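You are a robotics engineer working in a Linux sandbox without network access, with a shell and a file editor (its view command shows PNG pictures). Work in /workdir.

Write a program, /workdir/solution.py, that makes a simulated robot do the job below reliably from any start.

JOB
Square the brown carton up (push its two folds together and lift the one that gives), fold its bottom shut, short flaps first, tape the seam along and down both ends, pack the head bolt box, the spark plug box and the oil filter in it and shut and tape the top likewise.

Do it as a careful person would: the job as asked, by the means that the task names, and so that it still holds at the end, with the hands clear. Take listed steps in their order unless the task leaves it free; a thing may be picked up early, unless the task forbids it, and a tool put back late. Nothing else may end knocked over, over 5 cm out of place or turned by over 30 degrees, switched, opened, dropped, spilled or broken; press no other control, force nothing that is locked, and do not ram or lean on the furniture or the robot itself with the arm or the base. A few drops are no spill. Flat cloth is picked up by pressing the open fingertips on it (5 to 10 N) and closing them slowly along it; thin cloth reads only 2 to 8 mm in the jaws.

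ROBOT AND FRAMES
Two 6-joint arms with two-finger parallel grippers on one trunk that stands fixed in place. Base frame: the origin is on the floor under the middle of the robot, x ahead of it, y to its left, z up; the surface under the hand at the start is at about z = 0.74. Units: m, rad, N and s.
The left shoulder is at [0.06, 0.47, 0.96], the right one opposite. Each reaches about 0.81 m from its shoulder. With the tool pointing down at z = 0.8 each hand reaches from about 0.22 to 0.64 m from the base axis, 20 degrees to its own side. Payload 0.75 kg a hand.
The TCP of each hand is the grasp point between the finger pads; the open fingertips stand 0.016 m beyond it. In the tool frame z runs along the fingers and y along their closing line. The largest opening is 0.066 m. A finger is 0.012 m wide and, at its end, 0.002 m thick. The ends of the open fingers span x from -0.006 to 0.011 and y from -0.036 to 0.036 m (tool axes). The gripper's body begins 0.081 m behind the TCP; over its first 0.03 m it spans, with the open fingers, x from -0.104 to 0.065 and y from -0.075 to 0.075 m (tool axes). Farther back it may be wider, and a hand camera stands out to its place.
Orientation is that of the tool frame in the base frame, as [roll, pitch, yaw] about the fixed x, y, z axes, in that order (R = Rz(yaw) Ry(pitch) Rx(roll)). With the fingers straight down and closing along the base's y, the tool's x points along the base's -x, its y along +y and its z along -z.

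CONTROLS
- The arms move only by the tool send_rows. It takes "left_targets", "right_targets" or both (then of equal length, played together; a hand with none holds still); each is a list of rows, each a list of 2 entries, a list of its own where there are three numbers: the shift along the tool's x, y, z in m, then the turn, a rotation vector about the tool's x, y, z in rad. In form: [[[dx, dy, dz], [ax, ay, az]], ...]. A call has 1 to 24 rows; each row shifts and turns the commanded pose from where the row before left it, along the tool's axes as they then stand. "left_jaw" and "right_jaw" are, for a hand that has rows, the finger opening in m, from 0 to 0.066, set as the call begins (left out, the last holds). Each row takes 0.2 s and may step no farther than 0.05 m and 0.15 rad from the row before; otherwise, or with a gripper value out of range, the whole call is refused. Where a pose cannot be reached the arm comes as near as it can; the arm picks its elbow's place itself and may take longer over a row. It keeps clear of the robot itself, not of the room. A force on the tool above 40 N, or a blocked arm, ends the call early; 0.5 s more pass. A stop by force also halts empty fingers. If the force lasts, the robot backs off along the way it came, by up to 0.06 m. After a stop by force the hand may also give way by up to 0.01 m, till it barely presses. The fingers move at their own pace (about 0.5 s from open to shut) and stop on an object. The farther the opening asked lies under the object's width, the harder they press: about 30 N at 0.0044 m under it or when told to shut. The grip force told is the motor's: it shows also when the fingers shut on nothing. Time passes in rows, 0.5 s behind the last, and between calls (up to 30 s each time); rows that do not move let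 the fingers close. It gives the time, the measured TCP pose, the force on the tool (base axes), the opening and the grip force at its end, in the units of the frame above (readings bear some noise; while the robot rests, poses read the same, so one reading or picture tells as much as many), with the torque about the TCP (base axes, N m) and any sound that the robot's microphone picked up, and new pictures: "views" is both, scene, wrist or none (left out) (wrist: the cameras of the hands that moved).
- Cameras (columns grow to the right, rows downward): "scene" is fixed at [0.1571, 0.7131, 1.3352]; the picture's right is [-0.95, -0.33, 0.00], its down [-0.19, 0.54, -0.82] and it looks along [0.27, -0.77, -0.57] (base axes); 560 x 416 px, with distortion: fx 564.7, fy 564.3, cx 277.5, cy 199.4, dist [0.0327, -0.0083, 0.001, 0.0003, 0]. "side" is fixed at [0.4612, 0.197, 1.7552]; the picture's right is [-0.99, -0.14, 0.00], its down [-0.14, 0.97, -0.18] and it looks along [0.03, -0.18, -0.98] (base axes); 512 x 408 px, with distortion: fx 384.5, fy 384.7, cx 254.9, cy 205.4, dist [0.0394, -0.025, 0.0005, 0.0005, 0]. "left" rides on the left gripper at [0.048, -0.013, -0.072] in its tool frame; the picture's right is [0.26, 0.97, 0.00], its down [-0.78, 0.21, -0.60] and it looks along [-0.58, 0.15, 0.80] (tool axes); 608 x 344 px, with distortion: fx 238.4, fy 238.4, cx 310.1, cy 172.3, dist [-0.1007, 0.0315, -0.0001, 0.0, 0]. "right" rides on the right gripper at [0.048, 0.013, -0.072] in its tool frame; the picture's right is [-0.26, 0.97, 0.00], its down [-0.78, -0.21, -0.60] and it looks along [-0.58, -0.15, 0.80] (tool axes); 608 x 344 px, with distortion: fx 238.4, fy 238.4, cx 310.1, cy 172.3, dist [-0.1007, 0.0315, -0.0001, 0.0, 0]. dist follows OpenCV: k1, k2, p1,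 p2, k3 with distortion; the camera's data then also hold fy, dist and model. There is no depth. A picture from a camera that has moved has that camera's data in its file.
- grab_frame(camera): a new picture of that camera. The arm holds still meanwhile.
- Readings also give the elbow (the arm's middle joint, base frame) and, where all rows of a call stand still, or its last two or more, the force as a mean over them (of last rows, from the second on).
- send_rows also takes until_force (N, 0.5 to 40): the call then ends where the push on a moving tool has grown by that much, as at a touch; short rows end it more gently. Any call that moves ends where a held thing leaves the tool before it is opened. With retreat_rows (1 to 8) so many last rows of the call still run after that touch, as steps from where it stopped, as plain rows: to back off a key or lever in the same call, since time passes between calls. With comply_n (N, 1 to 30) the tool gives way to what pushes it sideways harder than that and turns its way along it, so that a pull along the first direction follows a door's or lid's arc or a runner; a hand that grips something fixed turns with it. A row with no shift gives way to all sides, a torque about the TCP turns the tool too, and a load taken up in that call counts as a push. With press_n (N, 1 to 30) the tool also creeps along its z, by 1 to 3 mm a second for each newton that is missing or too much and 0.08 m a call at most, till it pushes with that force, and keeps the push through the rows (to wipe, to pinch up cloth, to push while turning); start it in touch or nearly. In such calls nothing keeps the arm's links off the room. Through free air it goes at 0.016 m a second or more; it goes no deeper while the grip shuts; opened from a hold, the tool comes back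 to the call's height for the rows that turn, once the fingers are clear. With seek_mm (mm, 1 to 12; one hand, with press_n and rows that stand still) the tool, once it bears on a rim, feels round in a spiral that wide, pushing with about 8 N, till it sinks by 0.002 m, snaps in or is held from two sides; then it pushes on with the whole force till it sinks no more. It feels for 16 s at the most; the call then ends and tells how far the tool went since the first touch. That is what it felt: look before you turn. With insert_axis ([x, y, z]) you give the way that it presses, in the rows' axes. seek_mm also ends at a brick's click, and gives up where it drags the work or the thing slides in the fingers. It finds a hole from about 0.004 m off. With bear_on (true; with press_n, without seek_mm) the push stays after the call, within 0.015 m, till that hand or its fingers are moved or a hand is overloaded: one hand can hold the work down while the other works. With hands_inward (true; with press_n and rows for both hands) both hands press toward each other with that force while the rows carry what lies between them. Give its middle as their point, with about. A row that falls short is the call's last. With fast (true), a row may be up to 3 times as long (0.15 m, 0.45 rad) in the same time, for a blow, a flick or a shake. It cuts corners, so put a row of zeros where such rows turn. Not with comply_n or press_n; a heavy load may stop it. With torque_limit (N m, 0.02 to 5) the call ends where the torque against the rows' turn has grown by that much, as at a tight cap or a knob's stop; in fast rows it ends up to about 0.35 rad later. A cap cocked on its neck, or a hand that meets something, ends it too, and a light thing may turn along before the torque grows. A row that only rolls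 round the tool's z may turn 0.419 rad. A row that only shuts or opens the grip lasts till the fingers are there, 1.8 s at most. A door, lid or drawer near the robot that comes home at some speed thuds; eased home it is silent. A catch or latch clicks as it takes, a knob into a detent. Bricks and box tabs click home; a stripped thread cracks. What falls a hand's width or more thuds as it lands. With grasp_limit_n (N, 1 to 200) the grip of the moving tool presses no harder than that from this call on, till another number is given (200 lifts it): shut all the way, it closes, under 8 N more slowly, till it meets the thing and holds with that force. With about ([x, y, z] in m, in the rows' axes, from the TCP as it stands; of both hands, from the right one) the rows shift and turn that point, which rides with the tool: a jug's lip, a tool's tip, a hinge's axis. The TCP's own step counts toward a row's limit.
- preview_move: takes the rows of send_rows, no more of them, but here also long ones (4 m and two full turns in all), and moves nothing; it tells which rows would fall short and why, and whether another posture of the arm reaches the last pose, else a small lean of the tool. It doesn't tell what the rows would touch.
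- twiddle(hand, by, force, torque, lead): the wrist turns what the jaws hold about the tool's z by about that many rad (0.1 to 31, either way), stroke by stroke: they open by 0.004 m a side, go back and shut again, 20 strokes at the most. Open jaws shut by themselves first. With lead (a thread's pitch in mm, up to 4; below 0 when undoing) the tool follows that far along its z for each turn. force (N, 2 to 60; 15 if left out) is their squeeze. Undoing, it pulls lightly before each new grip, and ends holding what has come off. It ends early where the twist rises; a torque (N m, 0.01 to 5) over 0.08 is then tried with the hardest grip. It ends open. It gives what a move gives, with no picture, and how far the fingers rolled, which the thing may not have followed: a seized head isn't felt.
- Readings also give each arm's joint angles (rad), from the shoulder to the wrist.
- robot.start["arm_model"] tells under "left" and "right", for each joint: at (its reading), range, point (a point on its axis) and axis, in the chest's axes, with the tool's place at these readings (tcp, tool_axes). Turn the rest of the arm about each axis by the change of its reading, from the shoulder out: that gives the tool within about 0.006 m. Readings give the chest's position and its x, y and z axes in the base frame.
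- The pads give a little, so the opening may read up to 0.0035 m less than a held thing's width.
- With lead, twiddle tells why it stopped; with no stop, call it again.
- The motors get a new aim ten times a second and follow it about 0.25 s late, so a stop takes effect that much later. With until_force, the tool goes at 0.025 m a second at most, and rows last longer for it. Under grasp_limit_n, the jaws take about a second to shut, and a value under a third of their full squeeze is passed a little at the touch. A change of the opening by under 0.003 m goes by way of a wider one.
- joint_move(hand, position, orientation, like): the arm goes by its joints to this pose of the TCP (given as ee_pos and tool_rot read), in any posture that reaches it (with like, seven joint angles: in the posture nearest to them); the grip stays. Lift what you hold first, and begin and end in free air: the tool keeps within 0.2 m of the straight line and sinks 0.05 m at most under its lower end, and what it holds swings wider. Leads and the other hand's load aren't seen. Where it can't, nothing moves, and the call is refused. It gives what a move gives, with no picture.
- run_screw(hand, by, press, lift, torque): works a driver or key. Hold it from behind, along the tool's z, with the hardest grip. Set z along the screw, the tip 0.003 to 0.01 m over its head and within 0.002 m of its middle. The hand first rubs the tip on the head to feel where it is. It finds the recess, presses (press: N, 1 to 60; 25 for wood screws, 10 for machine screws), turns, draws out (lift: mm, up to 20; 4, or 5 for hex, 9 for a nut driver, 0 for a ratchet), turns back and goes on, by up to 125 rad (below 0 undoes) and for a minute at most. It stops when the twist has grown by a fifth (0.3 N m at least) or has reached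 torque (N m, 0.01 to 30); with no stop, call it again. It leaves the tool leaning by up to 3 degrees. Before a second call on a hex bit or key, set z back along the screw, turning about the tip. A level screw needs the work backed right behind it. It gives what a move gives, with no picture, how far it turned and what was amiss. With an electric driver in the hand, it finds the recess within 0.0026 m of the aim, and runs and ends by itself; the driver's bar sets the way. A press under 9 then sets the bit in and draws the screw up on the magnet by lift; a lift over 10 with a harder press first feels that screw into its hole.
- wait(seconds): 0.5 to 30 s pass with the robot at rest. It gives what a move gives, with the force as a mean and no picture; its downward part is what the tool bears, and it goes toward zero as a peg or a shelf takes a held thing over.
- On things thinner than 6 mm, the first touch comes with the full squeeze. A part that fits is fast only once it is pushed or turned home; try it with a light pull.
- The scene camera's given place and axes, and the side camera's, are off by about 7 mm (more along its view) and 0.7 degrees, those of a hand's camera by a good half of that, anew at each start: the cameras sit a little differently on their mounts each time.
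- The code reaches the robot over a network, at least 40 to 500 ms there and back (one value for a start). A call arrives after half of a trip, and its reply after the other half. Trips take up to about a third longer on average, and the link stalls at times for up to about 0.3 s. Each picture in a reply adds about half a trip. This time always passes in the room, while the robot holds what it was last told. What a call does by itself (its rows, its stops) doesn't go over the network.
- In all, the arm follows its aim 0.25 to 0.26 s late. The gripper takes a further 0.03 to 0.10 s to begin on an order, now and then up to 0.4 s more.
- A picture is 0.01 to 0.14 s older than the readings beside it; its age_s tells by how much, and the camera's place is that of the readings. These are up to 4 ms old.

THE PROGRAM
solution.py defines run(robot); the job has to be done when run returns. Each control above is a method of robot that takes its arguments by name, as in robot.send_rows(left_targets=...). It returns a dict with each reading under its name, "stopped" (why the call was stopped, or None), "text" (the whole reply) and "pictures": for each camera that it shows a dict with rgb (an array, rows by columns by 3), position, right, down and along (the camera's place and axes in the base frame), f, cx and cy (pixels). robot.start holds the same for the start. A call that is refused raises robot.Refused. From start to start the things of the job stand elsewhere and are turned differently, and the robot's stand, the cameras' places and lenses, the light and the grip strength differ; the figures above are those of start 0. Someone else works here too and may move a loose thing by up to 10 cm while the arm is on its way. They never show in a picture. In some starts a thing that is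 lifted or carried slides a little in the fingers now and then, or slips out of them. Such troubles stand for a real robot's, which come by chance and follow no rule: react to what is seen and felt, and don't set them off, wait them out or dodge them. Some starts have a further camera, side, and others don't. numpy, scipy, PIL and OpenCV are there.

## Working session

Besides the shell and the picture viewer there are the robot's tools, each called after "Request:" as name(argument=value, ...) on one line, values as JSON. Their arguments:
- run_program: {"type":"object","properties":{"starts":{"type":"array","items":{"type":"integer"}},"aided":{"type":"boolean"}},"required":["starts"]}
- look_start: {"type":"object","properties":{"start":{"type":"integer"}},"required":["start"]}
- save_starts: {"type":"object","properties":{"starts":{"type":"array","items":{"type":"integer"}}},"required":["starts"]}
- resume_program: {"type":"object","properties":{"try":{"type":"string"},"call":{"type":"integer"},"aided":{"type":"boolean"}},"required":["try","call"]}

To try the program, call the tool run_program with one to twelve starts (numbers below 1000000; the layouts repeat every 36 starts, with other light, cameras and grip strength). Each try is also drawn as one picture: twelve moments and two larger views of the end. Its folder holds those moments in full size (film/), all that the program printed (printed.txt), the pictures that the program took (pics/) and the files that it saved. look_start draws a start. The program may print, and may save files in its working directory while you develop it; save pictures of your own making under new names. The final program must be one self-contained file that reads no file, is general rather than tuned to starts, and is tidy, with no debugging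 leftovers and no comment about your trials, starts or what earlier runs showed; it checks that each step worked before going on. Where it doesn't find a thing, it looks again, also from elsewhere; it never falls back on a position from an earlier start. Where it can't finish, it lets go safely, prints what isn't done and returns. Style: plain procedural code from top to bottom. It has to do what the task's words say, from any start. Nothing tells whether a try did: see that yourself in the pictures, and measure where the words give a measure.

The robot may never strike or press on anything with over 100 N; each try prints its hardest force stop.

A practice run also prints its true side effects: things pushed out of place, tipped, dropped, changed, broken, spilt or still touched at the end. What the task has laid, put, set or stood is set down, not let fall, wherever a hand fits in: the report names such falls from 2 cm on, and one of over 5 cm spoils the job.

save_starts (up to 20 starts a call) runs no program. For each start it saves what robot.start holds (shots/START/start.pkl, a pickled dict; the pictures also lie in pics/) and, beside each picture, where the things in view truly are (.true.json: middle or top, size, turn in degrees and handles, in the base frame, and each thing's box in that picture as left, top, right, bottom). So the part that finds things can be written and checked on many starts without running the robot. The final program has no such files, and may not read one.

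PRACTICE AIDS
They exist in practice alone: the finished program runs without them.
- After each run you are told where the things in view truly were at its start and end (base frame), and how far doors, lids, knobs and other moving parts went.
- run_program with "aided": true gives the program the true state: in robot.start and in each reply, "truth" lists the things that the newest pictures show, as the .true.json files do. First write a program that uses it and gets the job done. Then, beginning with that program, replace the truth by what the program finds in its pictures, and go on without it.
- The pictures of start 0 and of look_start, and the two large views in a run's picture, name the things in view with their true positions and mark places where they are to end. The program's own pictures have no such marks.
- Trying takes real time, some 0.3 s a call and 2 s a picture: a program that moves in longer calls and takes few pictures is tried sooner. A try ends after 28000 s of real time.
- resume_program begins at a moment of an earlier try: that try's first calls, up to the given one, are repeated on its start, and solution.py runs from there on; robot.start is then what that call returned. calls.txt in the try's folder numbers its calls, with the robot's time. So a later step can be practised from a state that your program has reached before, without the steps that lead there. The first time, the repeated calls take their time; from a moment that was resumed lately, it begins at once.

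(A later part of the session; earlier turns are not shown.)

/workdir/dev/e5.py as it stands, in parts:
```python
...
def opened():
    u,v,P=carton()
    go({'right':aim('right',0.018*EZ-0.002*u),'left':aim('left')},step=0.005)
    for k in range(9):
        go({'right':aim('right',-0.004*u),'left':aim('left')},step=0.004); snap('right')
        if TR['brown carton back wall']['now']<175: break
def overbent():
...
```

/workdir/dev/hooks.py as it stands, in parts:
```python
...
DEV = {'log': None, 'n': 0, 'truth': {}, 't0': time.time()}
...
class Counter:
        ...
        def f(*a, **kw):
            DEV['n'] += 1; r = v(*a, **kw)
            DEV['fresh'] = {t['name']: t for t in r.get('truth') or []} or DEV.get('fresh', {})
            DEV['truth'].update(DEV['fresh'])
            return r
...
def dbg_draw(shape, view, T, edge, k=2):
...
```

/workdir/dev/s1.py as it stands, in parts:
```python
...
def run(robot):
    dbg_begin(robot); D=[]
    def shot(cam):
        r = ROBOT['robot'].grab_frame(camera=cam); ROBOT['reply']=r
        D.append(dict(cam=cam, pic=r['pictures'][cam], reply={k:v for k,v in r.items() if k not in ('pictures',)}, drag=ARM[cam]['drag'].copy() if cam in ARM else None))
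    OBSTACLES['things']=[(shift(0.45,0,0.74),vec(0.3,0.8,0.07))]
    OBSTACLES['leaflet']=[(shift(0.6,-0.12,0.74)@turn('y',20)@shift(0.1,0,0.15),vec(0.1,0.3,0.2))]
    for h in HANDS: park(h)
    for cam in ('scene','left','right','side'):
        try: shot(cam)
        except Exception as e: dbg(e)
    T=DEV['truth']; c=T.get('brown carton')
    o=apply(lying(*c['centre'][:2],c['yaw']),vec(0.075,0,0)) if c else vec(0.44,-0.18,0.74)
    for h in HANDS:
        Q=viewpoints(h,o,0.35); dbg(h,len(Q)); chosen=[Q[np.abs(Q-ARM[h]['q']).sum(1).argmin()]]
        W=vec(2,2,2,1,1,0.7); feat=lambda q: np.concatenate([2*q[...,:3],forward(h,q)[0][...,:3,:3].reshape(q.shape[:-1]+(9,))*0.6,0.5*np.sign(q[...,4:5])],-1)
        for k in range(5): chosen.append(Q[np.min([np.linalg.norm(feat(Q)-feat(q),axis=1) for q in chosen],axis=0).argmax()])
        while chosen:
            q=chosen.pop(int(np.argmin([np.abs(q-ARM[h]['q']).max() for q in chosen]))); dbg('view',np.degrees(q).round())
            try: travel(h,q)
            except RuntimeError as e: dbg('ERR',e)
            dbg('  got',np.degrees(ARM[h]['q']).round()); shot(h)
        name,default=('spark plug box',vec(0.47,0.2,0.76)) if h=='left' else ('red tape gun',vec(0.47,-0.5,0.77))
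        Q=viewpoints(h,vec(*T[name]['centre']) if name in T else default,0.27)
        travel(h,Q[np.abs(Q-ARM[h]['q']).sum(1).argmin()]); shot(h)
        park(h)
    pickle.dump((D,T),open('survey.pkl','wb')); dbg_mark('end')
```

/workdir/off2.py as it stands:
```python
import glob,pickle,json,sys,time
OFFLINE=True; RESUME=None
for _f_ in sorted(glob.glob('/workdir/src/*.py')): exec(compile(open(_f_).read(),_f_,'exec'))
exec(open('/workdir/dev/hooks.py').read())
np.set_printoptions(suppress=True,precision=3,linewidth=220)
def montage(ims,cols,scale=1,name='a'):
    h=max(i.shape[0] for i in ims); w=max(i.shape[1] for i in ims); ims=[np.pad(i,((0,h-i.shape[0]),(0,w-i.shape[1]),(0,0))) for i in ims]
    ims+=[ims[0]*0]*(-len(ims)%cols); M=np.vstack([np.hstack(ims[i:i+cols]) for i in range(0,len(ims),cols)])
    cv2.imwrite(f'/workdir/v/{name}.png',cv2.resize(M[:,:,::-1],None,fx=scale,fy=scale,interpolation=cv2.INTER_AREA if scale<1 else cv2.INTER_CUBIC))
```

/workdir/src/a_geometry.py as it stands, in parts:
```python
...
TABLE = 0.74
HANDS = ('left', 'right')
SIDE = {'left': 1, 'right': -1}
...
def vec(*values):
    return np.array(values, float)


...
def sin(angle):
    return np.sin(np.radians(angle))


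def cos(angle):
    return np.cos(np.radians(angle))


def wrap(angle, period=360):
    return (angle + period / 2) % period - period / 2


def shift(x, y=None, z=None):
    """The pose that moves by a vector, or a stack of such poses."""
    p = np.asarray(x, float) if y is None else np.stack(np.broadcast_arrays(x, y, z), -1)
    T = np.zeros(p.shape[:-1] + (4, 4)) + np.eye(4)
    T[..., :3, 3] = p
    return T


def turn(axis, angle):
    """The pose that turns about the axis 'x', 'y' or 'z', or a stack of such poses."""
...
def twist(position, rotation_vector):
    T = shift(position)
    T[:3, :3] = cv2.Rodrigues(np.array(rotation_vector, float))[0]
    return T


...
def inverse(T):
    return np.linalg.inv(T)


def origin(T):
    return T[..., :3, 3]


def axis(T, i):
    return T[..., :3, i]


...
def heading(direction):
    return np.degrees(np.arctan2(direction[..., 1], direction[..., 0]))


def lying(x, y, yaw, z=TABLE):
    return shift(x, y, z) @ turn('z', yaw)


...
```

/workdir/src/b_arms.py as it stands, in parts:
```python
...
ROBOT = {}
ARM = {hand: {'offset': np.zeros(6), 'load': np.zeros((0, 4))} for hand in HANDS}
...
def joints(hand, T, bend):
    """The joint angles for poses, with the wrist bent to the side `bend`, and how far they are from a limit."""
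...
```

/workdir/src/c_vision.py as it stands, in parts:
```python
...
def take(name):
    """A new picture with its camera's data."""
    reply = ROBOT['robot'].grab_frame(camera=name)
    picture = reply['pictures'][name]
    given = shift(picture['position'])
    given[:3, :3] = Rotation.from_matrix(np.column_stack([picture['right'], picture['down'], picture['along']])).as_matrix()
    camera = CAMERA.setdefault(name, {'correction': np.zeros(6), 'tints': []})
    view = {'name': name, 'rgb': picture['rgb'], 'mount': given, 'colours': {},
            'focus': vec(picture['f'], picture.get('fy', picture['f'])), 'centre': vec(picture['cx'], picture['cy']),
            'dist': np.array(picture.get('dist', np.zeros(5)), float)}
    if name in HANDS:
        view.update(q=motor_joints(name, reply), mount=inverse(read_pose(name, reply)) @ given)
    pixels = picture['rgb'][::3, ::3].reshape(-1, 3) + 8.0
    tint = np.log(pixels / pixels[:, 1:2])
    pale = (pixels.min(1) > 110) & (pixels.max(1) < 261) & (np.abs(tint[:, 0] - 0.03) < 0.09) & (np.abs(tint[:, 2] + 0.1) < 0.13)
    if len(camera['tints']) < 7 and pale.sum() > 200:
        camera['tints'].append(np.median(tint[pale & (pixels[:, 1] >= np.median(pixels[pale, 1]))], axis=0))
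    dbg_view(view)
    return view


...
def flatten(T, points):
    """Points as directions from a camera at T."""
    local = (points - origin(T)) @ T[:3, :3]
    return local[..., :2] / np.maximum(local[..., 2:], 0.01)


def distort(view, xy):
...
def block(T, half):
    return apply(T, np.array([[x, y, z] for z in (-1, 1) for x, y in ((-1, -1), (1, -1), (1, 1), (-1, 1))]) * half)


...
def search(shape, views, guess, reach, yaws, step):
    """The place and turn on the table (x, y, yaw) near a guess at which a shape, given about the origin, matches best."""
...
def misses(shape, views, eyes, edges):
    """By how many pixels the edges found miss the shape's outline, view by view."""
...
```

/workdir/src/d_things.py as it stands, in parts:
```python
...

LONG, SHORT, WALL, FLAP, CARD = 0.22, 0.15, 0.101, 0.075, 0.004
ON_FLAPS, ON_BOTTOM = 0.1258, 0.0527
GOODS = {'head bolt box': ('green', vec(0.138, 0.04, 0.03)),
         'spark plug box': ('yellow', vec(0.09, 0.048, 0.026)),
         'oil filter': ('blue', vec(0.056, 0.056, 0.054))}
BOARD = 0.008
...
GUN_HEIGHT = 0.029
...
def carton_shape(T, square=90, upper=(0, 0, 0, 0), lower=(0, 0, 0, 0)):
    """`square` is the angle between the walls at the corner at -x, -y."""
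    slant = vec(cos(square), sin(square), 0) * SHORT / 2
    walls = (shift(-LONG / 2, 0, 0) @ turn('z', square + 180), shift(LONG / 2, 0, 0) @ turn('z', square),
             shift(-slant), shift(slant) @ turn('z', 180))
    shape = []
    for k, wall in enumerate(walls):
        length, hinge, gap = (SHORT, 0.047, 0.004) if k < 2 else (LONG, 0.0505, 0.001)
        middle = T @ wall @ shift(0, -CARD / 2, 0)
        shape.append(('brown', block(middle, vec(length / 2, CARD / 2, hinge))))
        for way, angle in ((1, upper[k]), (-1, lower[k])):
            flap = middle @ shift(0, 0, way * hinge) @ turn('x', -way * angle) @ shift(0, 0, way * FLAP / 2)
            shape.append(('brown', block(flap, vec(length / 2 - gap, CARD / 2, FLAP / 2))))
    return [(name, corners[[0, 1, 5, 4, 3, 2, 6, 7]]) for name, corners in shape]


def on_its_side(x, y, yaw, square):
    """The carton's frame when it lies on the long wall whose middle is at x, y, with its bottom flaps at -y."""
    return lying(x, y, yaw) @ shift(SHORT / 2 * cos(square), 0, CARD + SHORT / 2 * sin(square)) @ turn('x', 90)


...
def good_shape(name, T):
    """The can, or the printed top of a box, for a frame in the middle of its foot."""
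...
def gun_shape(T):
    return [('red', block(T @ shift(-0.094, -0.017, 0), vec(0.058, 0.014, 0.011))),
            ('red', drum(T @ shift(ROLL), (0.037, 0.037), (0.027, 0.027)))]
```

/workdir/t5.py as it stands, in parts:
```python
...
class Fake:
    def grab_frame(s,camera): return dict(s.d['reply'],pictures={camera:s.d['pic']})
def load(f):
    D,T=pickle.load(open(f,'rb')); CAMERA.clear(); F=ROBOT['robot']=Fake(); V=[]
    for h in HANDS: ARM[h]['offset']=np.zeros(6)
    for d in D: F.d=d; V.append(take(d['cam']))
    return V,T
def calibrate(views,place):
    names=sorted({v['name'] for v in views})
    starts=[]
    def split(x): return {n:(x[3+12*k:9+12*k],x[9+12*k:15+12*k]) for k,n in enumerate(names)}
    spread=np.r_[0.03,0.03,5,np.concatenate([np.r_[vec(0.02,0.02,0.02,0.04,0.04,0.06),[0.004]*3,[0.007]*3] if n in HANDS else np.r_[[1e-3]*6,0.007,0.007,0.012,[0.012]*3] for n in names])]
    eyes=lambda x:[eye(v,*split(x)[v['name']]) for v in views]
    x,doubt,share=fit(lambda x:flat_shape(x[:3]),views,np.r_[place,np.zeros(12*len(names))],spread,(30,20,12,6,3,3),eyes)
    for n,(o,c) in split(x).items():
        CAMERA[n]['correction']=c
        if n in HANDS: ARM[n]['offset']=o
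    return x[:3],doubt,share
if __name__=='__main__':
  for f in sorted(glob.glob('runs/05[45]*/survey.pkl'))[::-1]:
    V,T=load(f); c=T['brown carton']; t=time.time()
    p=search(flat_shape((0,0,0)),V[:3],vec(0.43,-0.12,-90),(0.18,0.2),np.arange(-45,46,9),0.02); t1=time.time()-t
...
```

```bash
cd /workdir && python3 - <<'E'
s=open('src/c_vision.py').read()
s=s.replace('''    reply = ROBOT['robot'].grab_frame(camera=name)
    picture = reply['pictures'][name]
''','''    reply = ROBOT['reply']
    picture = ROBOT['robot'].grab_frame(camera=name)['pictures'][name]
''')
open('src/c_vision.py','w').write(s)
s=open('t5.py').read()
s=s.replace('''    for d in D: F.d=d; V.append(take(d['cam']))
''','''    import re
    got=[np.radians(np.array(re.findall(r'-?\\d+',l.replace('.',' ')),float)) for l in open(f.replace('survey.pkl','log.txt')) if l.startswith('  got')]; cnt={'left':0,'right':0}; n=len(got)//2; last={}
    for d in D:
        h=d['cam']; F.d=d; ROBOT['reply']=None
        if h in HANDS:
            p=d['pic']; G=shift(p['position']); G[:3,:3]=Rotation.from_matrix(np.column_stack([p['right'],p['down'],p['along']])).as_matrix()
            M=twist(vec(0.0481,-0.0129*SIDE[h],-0.0724),np.radians(vec(-31.16,-23.97,72.46) if h=='left' else vec(-25.7,-33.38,100.8))); P=G@inverse(M)
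            k=cnt[h]; cnt[h]+=1; ref=joints(h,P,1)[0] if k==0 else got[(h=='right')*n+k-1] if k<=n else last[h]
            q=min((joints(h,P,b)[0] for b in (1,-1)),key=lambda q:np.abs(q-ref).sum()); last[h]=q
            ROBOT['reply']={h+'_joint angles':np.insert(q,2,0),h+'_ee_pos':origin(P),h+'_tool_rot':Rotation.from_matrix(P[:3,:3]).as_euler('xyz')}
        V.append(take(h))
''')
open('t5.py','w').write(s)
E
python3 t5.py
```

```text
start9/ search [ 0.    -0.005  0.625] cal [-0.003 -0.     0.351] 0.89 0.4 6.5 s
    left [ 31.   3.   0. -83.   5. -11.] [-4.7 -1.1 -1.2  2.7  8.9  7.7]
    right [ 24. -10.  18. -71.  -9.  14.] [-0.4 -2.  -3.1 -6.4  3.3  2.8]
     [(126, 0.2), (24, 0.3), (146, 0.5), (123, 0.6), (150, 0.4), (117, 0.7), (116, 0.6), (97, 0.4), (132, 0.5), (35, 1.1), (141, 0.6), (205, 0.3), (145, 0.5), (104, 0.8), (100, 0.6), (143, 0.5), (133, 0.3)]
start31 search [ 0.001  0.002 -1.625] cal [ 0.001 -0.005 -0.562] 0.92 0.4 5.8 s
    left [  6.  -3.  -6. -10.  -0.  29.] [-3.3 -3.3  1.1 -0.9  3.1  2.5]
    right [  4.  -6.   8. -35.  -6. -48.] [ 2.9  3.7  0.3 -4.5  0.2 -1.2]
     [(179, 0.2), (37, 0.5), (132, 0.4), (125, 0.3), (173, 0.3), (159, 0.3), (168, 0.3), (163, 0.4), (167, 0.6), (175, 0.5), (143, 0.4), (169, 0.3), (120, 0.2), (166, 0.3), (138, 0.6), (55, 0.7)]
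start3/ search [ 0.006  0.006 -0.625] cal [ 0.002 -0.003 -0.572] 0.96 0.4 5.6 s
    left [  9.  -3.   8. -25. -33.   1.] [-1.6 -2.1  4.9 -5.  -0.8 -0.3]
    right [ -2.   2.  -8. -24.  23.  -9.] [ 6.   0.5 -2.6 -5.7 -1.7 -2.6]
     [(100, 0.3), (22, 0.5), (128, 0.2), (149, 0.3), (166, 0.5), (153, 0.4), (153, 0.5), (150, 0.7), (146, 0.7), (39, 0.2), (181, 0.3), (162, 0.4), (159, 0.4), (119, 0.6), (129, 0.5), (164, 0.2), (64, 0.4)]
start21 search [-0.003  0.017  1.25 ] cal [-0.007 -0.004 -0.138] 0.92 0.4 5.6 s
    left [ 18.   5.  -5. -28.  -7.  41.] [-0.2 -0.9  5.3  1.1  1.9  0.7]
    right [ 11.  -6.   9. -51.  32.   1.] [-2.6 -1.3  5.  -9.2  2.   2. ]
     [(170, 0.2), (98, 0.4), (148, 0.4), (130, 0.4), (126, 0.6), (86, 0.6), (142, 0.3), (176, 0.4), (65, 0.8), (179, 0.3), (161, 0.6), (132, 0.3), (141, 0.3), (164, 0.4), (113, 0.5), (125, 0.5)]
start20 search [ 0.016 -0.017  0.875] cal [-0.006  0.    -0.15 ] 0.94 0.4 5.4 s
    left [ -0.   4.  -4. -10.  49.  57.] [2.4 5.3 5.3 1.5 7.  3.8]
    right [-17. -11.   9.  51.  34. -44.] [-2.   5.2 -1.4 -1.3 -2.9 -2.5]
     [(110, 0.4), (19, 0.2), (91, 0.5), (136, 0.4), (161, 0.4), (157, 0.4), (126, 0.5), (156, 0.2), (149, 0.3), (146, 0.4), (124, 0.3), (189, 0.4), (134, 0.7), (139, 0.2), (138, 0.2), (108, 0.6)]
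start14 search [ 0.006 -0.025 -0.75 ] cal [-0.004 -0.007 -0.564] 0.9 0.4 6.2 s
    left [  9.  -5.  -4.  10.  -2. -59.] [-2.3  1.5  4.6  3.   0.5  1.8]
    right [ -1.  -5.   5. -42.  39.  35.] [1.4 0.6 3.1 2.3 3.9 3.2]
     [(97, 0.4), (55, 0.3), (118, 0.5), (113, 0.6), (142, 0.3), (162, 0.4), (158, 0.4), (161, 0.3), (180, 0.5), (102, 0.4), (163, 0.2), (159, 0.3), (115, 0.3), (154, 0.4), (104, 1.1), (105, 0.4)]
start24 search [ 0.009 -0.009  2.25 ] cal [-0.002 -0.003 -0.369] 0.92 0.5 6.5 s
    left [-3. -5.  2.  8.  7. 94.] [ 2.8 -1.7 -1.   2.5  6.5  2.7]
    right [-22.  -2.  -1.  33.  38.  43.] [ -3.5  -2.8  -1.3 -13.5   5.4   5.4]
     [(126, 0.3), (52, 0.4), (83, 0.2), (156, 0.3), (142, 0.4), (142, 0.4), (136, 0.3), (132, 0.7), (127, 0.4), (151, 0.4), (71, 0.2), (109, 0.3), (112, 0.4), (126, 0.4), (135, 0.5), (137, 0.3), (130, 0.3), (87, 0.6), (66, 0.4)]
```

View /workdir/v/a.png

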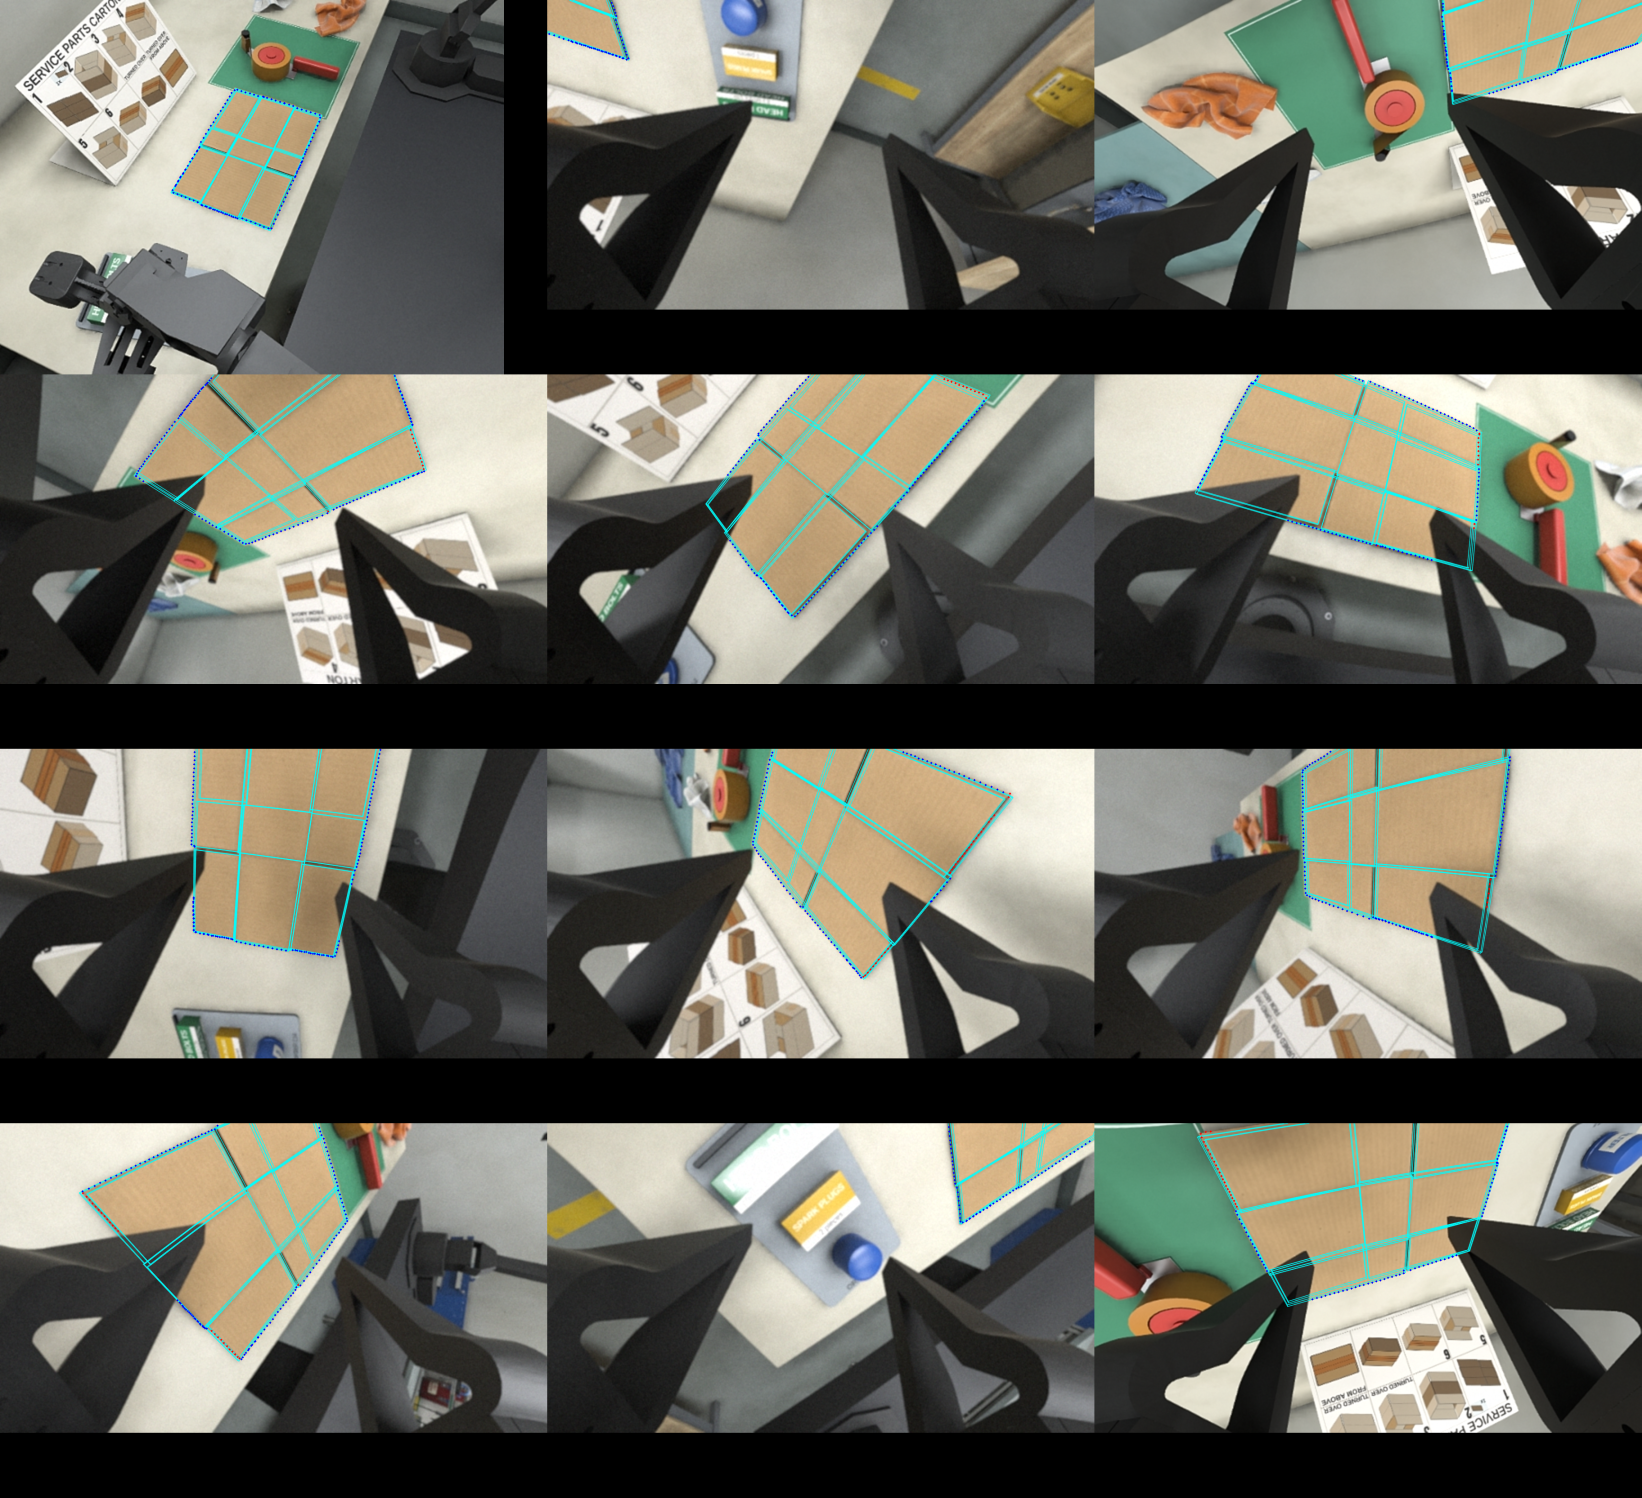

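```bash
cd /workdir && cat > t6.py <<'E'
exec(open('t5.py').read().split("if __name__")[0])
def cshape(T,m,square=2):
    slant = vec(cos(square), sin(square), 0) * SHORT / 2
    walls = (shift(-LONG / 2, 0, 0) @ turn('z', square + 180), shift(LONG / 2, 0, 0) @ turn('z', square), shift(-slant), shift(slant) @ turn('z', 180))
    shape = []
    for k, wall in enumerate(walls):
        length, hinge, gap,fl = (SHORT, 0.047, 0.004+m[0],FLAP+m[2]) if k < 2 else (LONG, 0.0505, 0.001+m[1],FLAP+m[3])
        middle = T @ wall @ shift(0, -CARD / 2, 0)
        shape.append(('brown', block(middle, vec(length / 2+m[4], CARD / 2, hinge))))
        for way in (1,-1):
            shape.append(('brown', block(middle @ shift(0, 0, way * (hinge+fl/2)), vec(length / 2 - gap, CARD / 2, fl / 2))))
    return shape
def tips(V,h):
    vs=[v for v in V if v['name']==h]; free=np.max([np.clip(cv2.GaussianBlur(v['rgb'].astype(np.float32),(0,0),0.6)[...,1]/np.percentile(v['rgb'][...,1],92),0,0.75) for v in vs],axis=0); return free
ims=[]
for f in sorted(glob.glob('runs/05[45]*/survey.pkl'))[::-1]:
    V,T=load(f); c=T['brown carton']; views=[v for v in V if v['name']!='side']
    b=vec(*T['brown carton back wall']['centre'])-vec(*c['centre']); true=vec(*c['centre'][:2],heading(b))
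    p,_,_=calibrate(views,true); names=['left','right','scene']
    def split(x): return {n:(x[8+12*k:14+12*k],x[14+12*k:20+12*k]) for k,n in enumerate(names)}
    spread=np.r_[0.03,0.03,5,[0.003]*5,np.concatenate([np.r_[vec(0.02,0.02,0.02,0.04,0.04,0.06),[0.004]*3,[0.007]*3] if n in HANDS else np.r_[[1e-3]*6,0.007,0.007,0.012,[0.012]*3] for n in names])]
    st=np.r_[p,np.zeros(5),np.concatenate([np.r_[ARM[n]['offset'] if n in HANDS else np.zeros(6),CAMERA[n]['correction']] for n in names])]
    x,doubt,share=fit(lambda x:cshape(on_its_side(*x[:3],2),x[3:8]),views,np.r_[true,np.zeros(41)],spread,(4,3,3),lambda x:[eye(v,*split(x)[v['name']]) for v in views],st)
    e=np.concatenate(misses(*DEV['fit'])); print(f[9:16],(x[:3]-true)*vec(1000,1000,1),'dims',(x[3:8]*1000).round(1),round(share,2),np.median(np.abs(e)).round(2),*[(split(x)[h][1][:3]*1000).round(1) for h in HANDS],(doubt[14:17]*1000).round(1))
    for h in HANDS:
        m=tips(V,h); ims.append(np.repeat((m[80:190,190:430,None]*330).astype(np.uint8),3,2))
montage(ims,4,1.7)
E
python3 t6.py
```

```text
start9/ [-2.994  0.933  0.027] dims [-0.9  2.5  1.4  0.6  0.5] 0.96 0.29 [-4.7 -1.3 -2.8] [-0.7 -2.7 -3.2] [0.5 0.4 0.3]
start31 [ 0.149 -2.551 -0.068] dims [-0.9  2.3  1.4  1.1  0.6] 1.0 0.26 [-3.8 -3.4 -2.4] [ 2.8  3.9 -0.8] [0.5 0.4 0.5]
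start3/ [ 0.538 -1.439 -0.529] dims [0.1 2.3 0.1 0.6 0. ] 0.99 0.25 [-1.5 -2.4  4.2] [ 4.4 -0.9 -3.1] [0.5 0.3 0.2]
start21 [-5.545 -4.483 -0.587] dims [-0.9  2.4  0.6  0.7  0.6] 1.0 0.27 [-0.3 -1.9  5.1] [-1.7 -0.8  4.7] [0.5 0.3 0.2]
start20 [-4.819 -0.099 -0.449] dims [-0.2  2.5  1.   0.7  0.1] 0.99 0.29 [2.8 4.1 4.4] [-3.3  4.7 -1.5] [0.5 0.4 0.5]
start14 [-4.053 -7.835 -0.677] dims [-1.   3.2  1.   0.8  0.7] 0.98 0.25 [-2.4  1.3  3.1] [ 3.1 -0.6  1.5] [0.4 0.3 0.4]
start24 [-3.004 -2.22  -0.319] dims [ 0.6  3.4 -0.2  0.3 -0.6] 1.0 0.26 [ 2.8 -1.8 -1.6] [-2.6 -0.4  0.4] [0.5 0.3 0.3]
```

View /workdir/v/a.png

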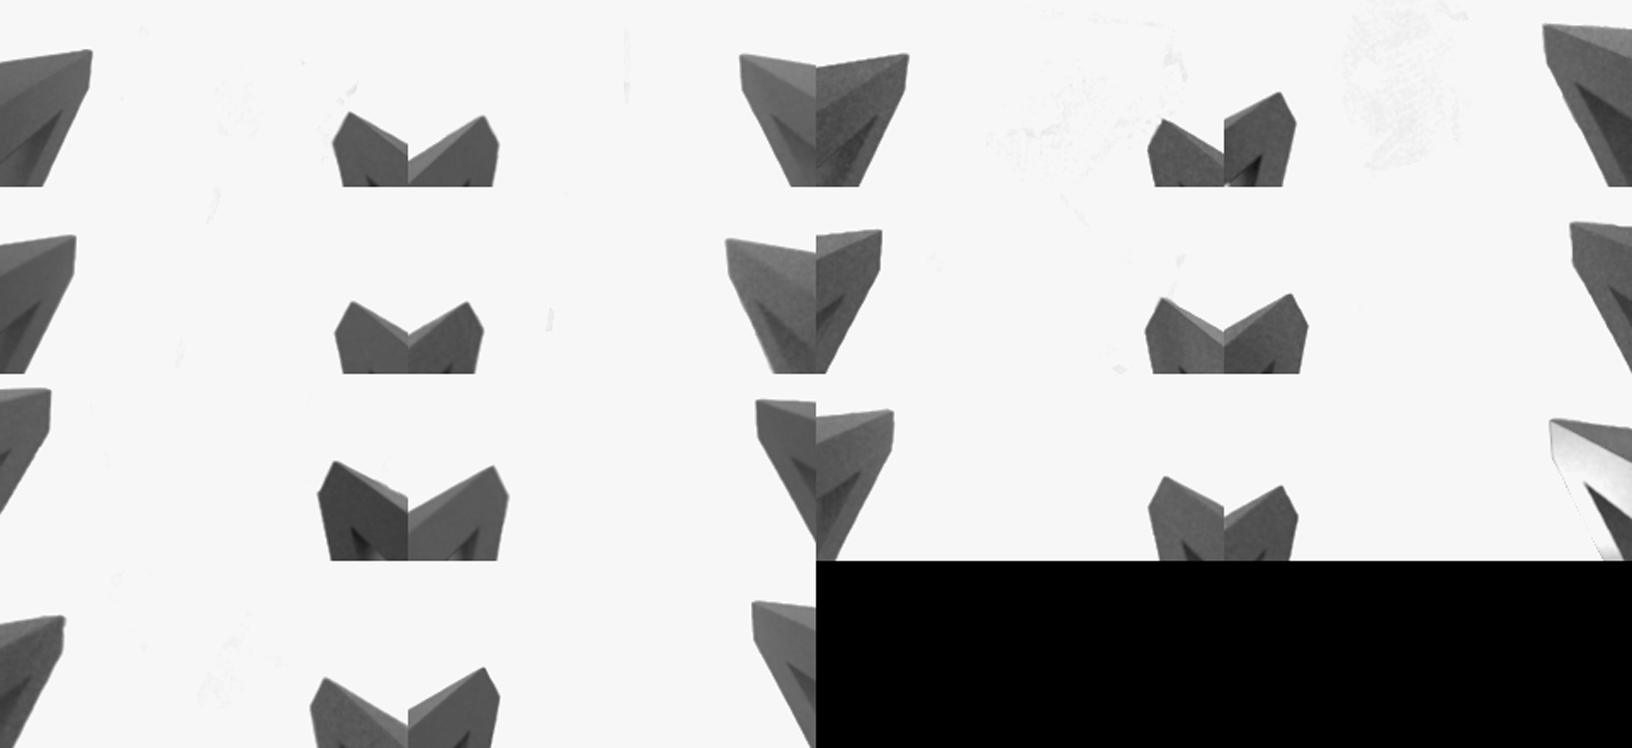

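```bash
cd /workdir && sed -i 's/length, hinge, gap = (SHORT, 0.047, 0.004) if k < 2 else (LONG, 0.0505, 0.001)/length, hinge = (SHORT, 0.047) if k < 2 else (LONG, 0.0505)/; s/vec(length \/ 2 - gap, CARD/vec(length \/ 2 - 0.0035, CARD/; s/0.22, 0.15, 0.101, 0.075, 0.004/0.22, 0.15, 0.101, 0.0756, 0.004/' src/d_things.py && cat > t6.py <<'E'
exec(open('t5.py').read().split("if __name__")[0])
import os
R=[];ims=[];CAL={}
for f in sorted(glob.glob('runs/05[45]*/survey.pkl'))[::-1]:
    V,T=load(f); c=T['brown carton']; views=[v for v in V if v['name']!='side']
    b=vec(*T['brown carton back wall']['centre'])-vec(*c['centre']); true=vec(*c['centre'][:2],heading(b))
    p,_,sh=calibrate(views,true); o='%s %s %.2f'%(f[9:16],((p-true)*vec(1000,1000,1)).round(1),sh)
    for h in HANDS:
        vs=[v for v in V if v['name']==h]; m=np.sort([cv2.GaussianBlur(v['rgb'].astype(np.float32),(0,0),0.6)[...,1]/np.percentile(v['rgb'][...,1],92) for v in vs],axis=0)[-2]
        m=cv2.resize(m,None,fx=4,fy=4,interpolation=cv2.INTER_LINEAR); yy,xx=np.nonzero(m<0.55); xx=(xx+0.5)/4-0.5; yy=(yy+0.5)/4-0.5; v=vs[0]
        M=v['mount']@twist(CAMERA[h]['correction'][:3],CAMERA[h]['correction'][3:]); row=[]
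        for s in (-1,1):
            k=(s*(xx-310)>40)&(s*(xx-310)<130)&(yy>70)&(yy<190); i=np.argmin(yy[k]+0.8*s*xx[k]); px=vec(xx[k][i],yy[k][i])
            xy=cv2.undistortPoints(px[None,None],np.array([[238.4,0,310.1],[0,238.4,172.3],[0,0,1]]),v['dist'])[0,0]; d=M[:3,:3]@vec(*xy,1); P=origin(M)+d*(0.016-M[2,3])/d[2]; row+=[P[0]*1000,P[1]*1000]
        o+=' %s %s'%(h,np.round(row,1)); R.append(row)
    print(o); CAL[f]=(V,T,{h:ARM[h]['offset'] for h in HANDS},pickle.loads(pickle.dumps(CAMERA)),p,true)
print(np.mean(R[::2],0),np.std(R[::2],0),np.mean(R[1::2],0),np.std(R[1::2],0))
for f in CAL:
    for v in CAL[f][0]: v['colours']={}
pickle.dump(CAL,open('cal2.pkl','wb'))
E
python3 t6.py; cat > t7.py <<'E'
exec(open('off2.py').read())
CAL=pickle.load(open('cal2.pkl','rb')); ims=[]
def crop(shape,k=3,w=150):
    out=[]
    for v,T,e in zip(*DEV['fit'][1:]):
        im=dbg_draw(shape,v,T,e,k); c=distort(v,flatten(T,np.vstack([c for _,c in shape]).mean(0))); c=(np.clip(c,0,v['rgb'].shape[1::-1])*k).astype(int); out.append(np.pad(im,((w,w),(w,w),(0,0)))[c[1]:c[1]+2*w,c[0]:c[0]+2*w])
    return out
for f,(V,T,off,cam,p,true) in CAL.items():
    CAMERA.clear(); CAMERA.update(cam)
    for h in HANDS: ARM[h]['offset']=off[h]
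    G=lying(*p)@inverse(lying(*true)); o=f[9:16]
    L=[v for v in V if v['name']=='left']; Rv=[v for v in V if v['name']=='right']; t=time.time()
    def err(x,name,per=360): 
        t=G@lying(*T[name]['centre'][:2],T[name]['yaw']); e=inverse(t)@lying(*x[:3]); return '%s'%np.r_[origin(e)[:2]*1000,wrap(heading(axis(e,0)),per),x[3:]*1000].round(1)
    for name in GOODS:
        x0=search(good_shape(name,shift(0,0,TABLE+BOARD)),[V[0],L[0],L[-1]],vec(0.48,0.18,0),(0.25,0.3),np.arange(0,360,15) if 'box' in name else np.zeros(1),0.012)
        x,d,sh=fit(lambda x:good_shape(name,lying(*x[:3],TABLE+BOARD)),[L[-1]],x0,(0.01,0.01,8),(6,4,3)); o+=' | %s %s %.2f'%(err(x0,name),err(x,name),sh); ims+=crop(DEV['fit'][0],2,115)
    x0=search(gun_shape(shift(0,0,TABLE+GUN_HEIGHT)),[V[0],Rv[0],Rv[-1]],vec(0.48,-0.48,0),(0.2,0.2),np.arange(0,360,15),0.015)
    x,d,sh=fit(lambda x:gun_shape(lying(*x[:3],TABLE+GUN_HEIGHT)),[Rv[-1]],x0,(0.01,0.01,8),(8,5,3)); o+=' | %s %s %.2f'%(err(x0,'red tape gun'),err(x,'red tape gun'),sh); ims+=[cv2.resize(crop(DEV['fit'][0],2,230)[0],(230,230),interpolation=cv2.INTER_AREA)]
    print(o.replace('  ',' ').replace('  ',' '),'%.1fs'%(time.time()-t))
montage([ims[4*i+j] for j in range(4) for i in range(len(ims)//4)],len(ims)//4)
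E
python3 t7.py
```

```text
start9/ [-3.6  0.9 -0. ] 0.96 left [  8.9 -33.8   9.   32.2] right [  8.5 -32.1   8.6  33.2]
start31 [-0.2 -2.7 -0.1] 1.00 left [  9.1 -32.8   8.2  31.6] right [  8.1 -33.6   8.7  32.3]
start3/ [ 0.3 -1.2 -0.5] 0.99 left [  7.8 -33.1   8.3  32.6] right [  6.3 -32.6   6.4  34.5]
start21 [-6.2 -4.2 -0.6] 1.00 left [  9.  -33.2   9.   32.4] right [  7.8 -33.3   8.4  32.5]
start20 [-5.   0.3 -0.3] 0.99 left [  9.1 -33.4   8.6  33.5] right [  7.8 -33.    8.1  33.3]
start14 [-5.  -7.9 -0.7] 0.98 left [  7.7 -33.8   7.8  31.7] right [  7.7 -32.7   7.6  33.2]
start24 [-2.3 -2.4 -0.3] 1.00 left [  8.4 -32.8   8.   33.1] right [  9.1 -33.    8.8  33.3]
[  8.596 -33.266   8.402  32.437] [0.554 0.385 0.421 0.665] [  7.91  -32.907   8.085  33.179] [0.797 0.454 0.795 0.662]
start9/ | [ 0.7 -1.3 0.1] [-1.5 -1.2 -0.2] 0.97 | [207.4 94.2 -48.6] [207.4 94.2 -48.6] 0.00 | [ -0.3 1. 167. ] [ -2.9 0.5 166.5] 0.92 | [-0.9 2.5 0.9] [ 2. -1. 2.3] 0.79 1.0s
start31 | [ 3.5 -2.2 -0.3] [ 0.9 -3. 0.1] 0.83 | [-173.8 78.5 112.2] [-173.8 78.5 112.2] 0.00 | [ 1.1 -0.7 -110.9] [ 2.6 -1.9 -115.4] 0.92 | [-0. 1.9 0.4] [0.5 0.2 2.6] 0.71 1.0s
start3/ | [ 1.4 -2.8 1.6] [-1.8 -4.9 1.1] 0.97 | [-2.4 -2.6 1.6] [-1.5 -3.9 1. ] 1.00 | [-0.9 -0. 93.5] [-1.2 -0.9 92.6] 0.84 | [1.2 0.6 0.6] [1. 1.3 1.4] 0.67 1.0s
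start21 | [ 4.9 -2.6 1.3] [ 0.4 -2.8 0.3] 0.93 | [245.2 147.7 -77.4] [245.2 147.7 -77.4] 0.00 | [ 0.6 -1.8 -77.4] [ 0.7 -2. -77.6] 0.96 | [1.1 0.9 0.6] [1.6 0.8 2.4] 0.72 0.8s
start20 | [-0.2 -3.9 0.8] [-3. -5.3 -0.2] 1.00 | [-2.6 -5.5 -1.1] [-2. -6.9 -0.1] 1.00 | [-0.8 -2.3 68.3] [-4. -3.7 67.7] 1.00 | [ 1.6 -0.1 0.8] [ 1.2 2.4 -1.1] 0.71 0.8s
start14 | [ 1.7 -0.2 -0.2] [ 0.7 -1.4 -0.6] 0.84 | [-161.9 -92.3 89.8] [-161.9 -92.3 89.8] 0.00 | [ 0. -0.3 -13.3] [ -1.3 -1.3 -12.8] 0.90 | [2.4 0.6 1.6] [2.1 0.7 2.5] 0.71 0.9s
start24 | [-1.9 -1.4 -0.4] [-1.4 -2.1 -0.1] 0.49 | [-162.5 103.9 83.9] [-159.1 109. 80.5] 0.25 | [ 0.5 -1.7 78.3] [-1. -1.9 78.5] 0.79 | [ 1.4 -2.4 2.2] [-0.5 -2.1 2.6] 0.83 0.9s
```

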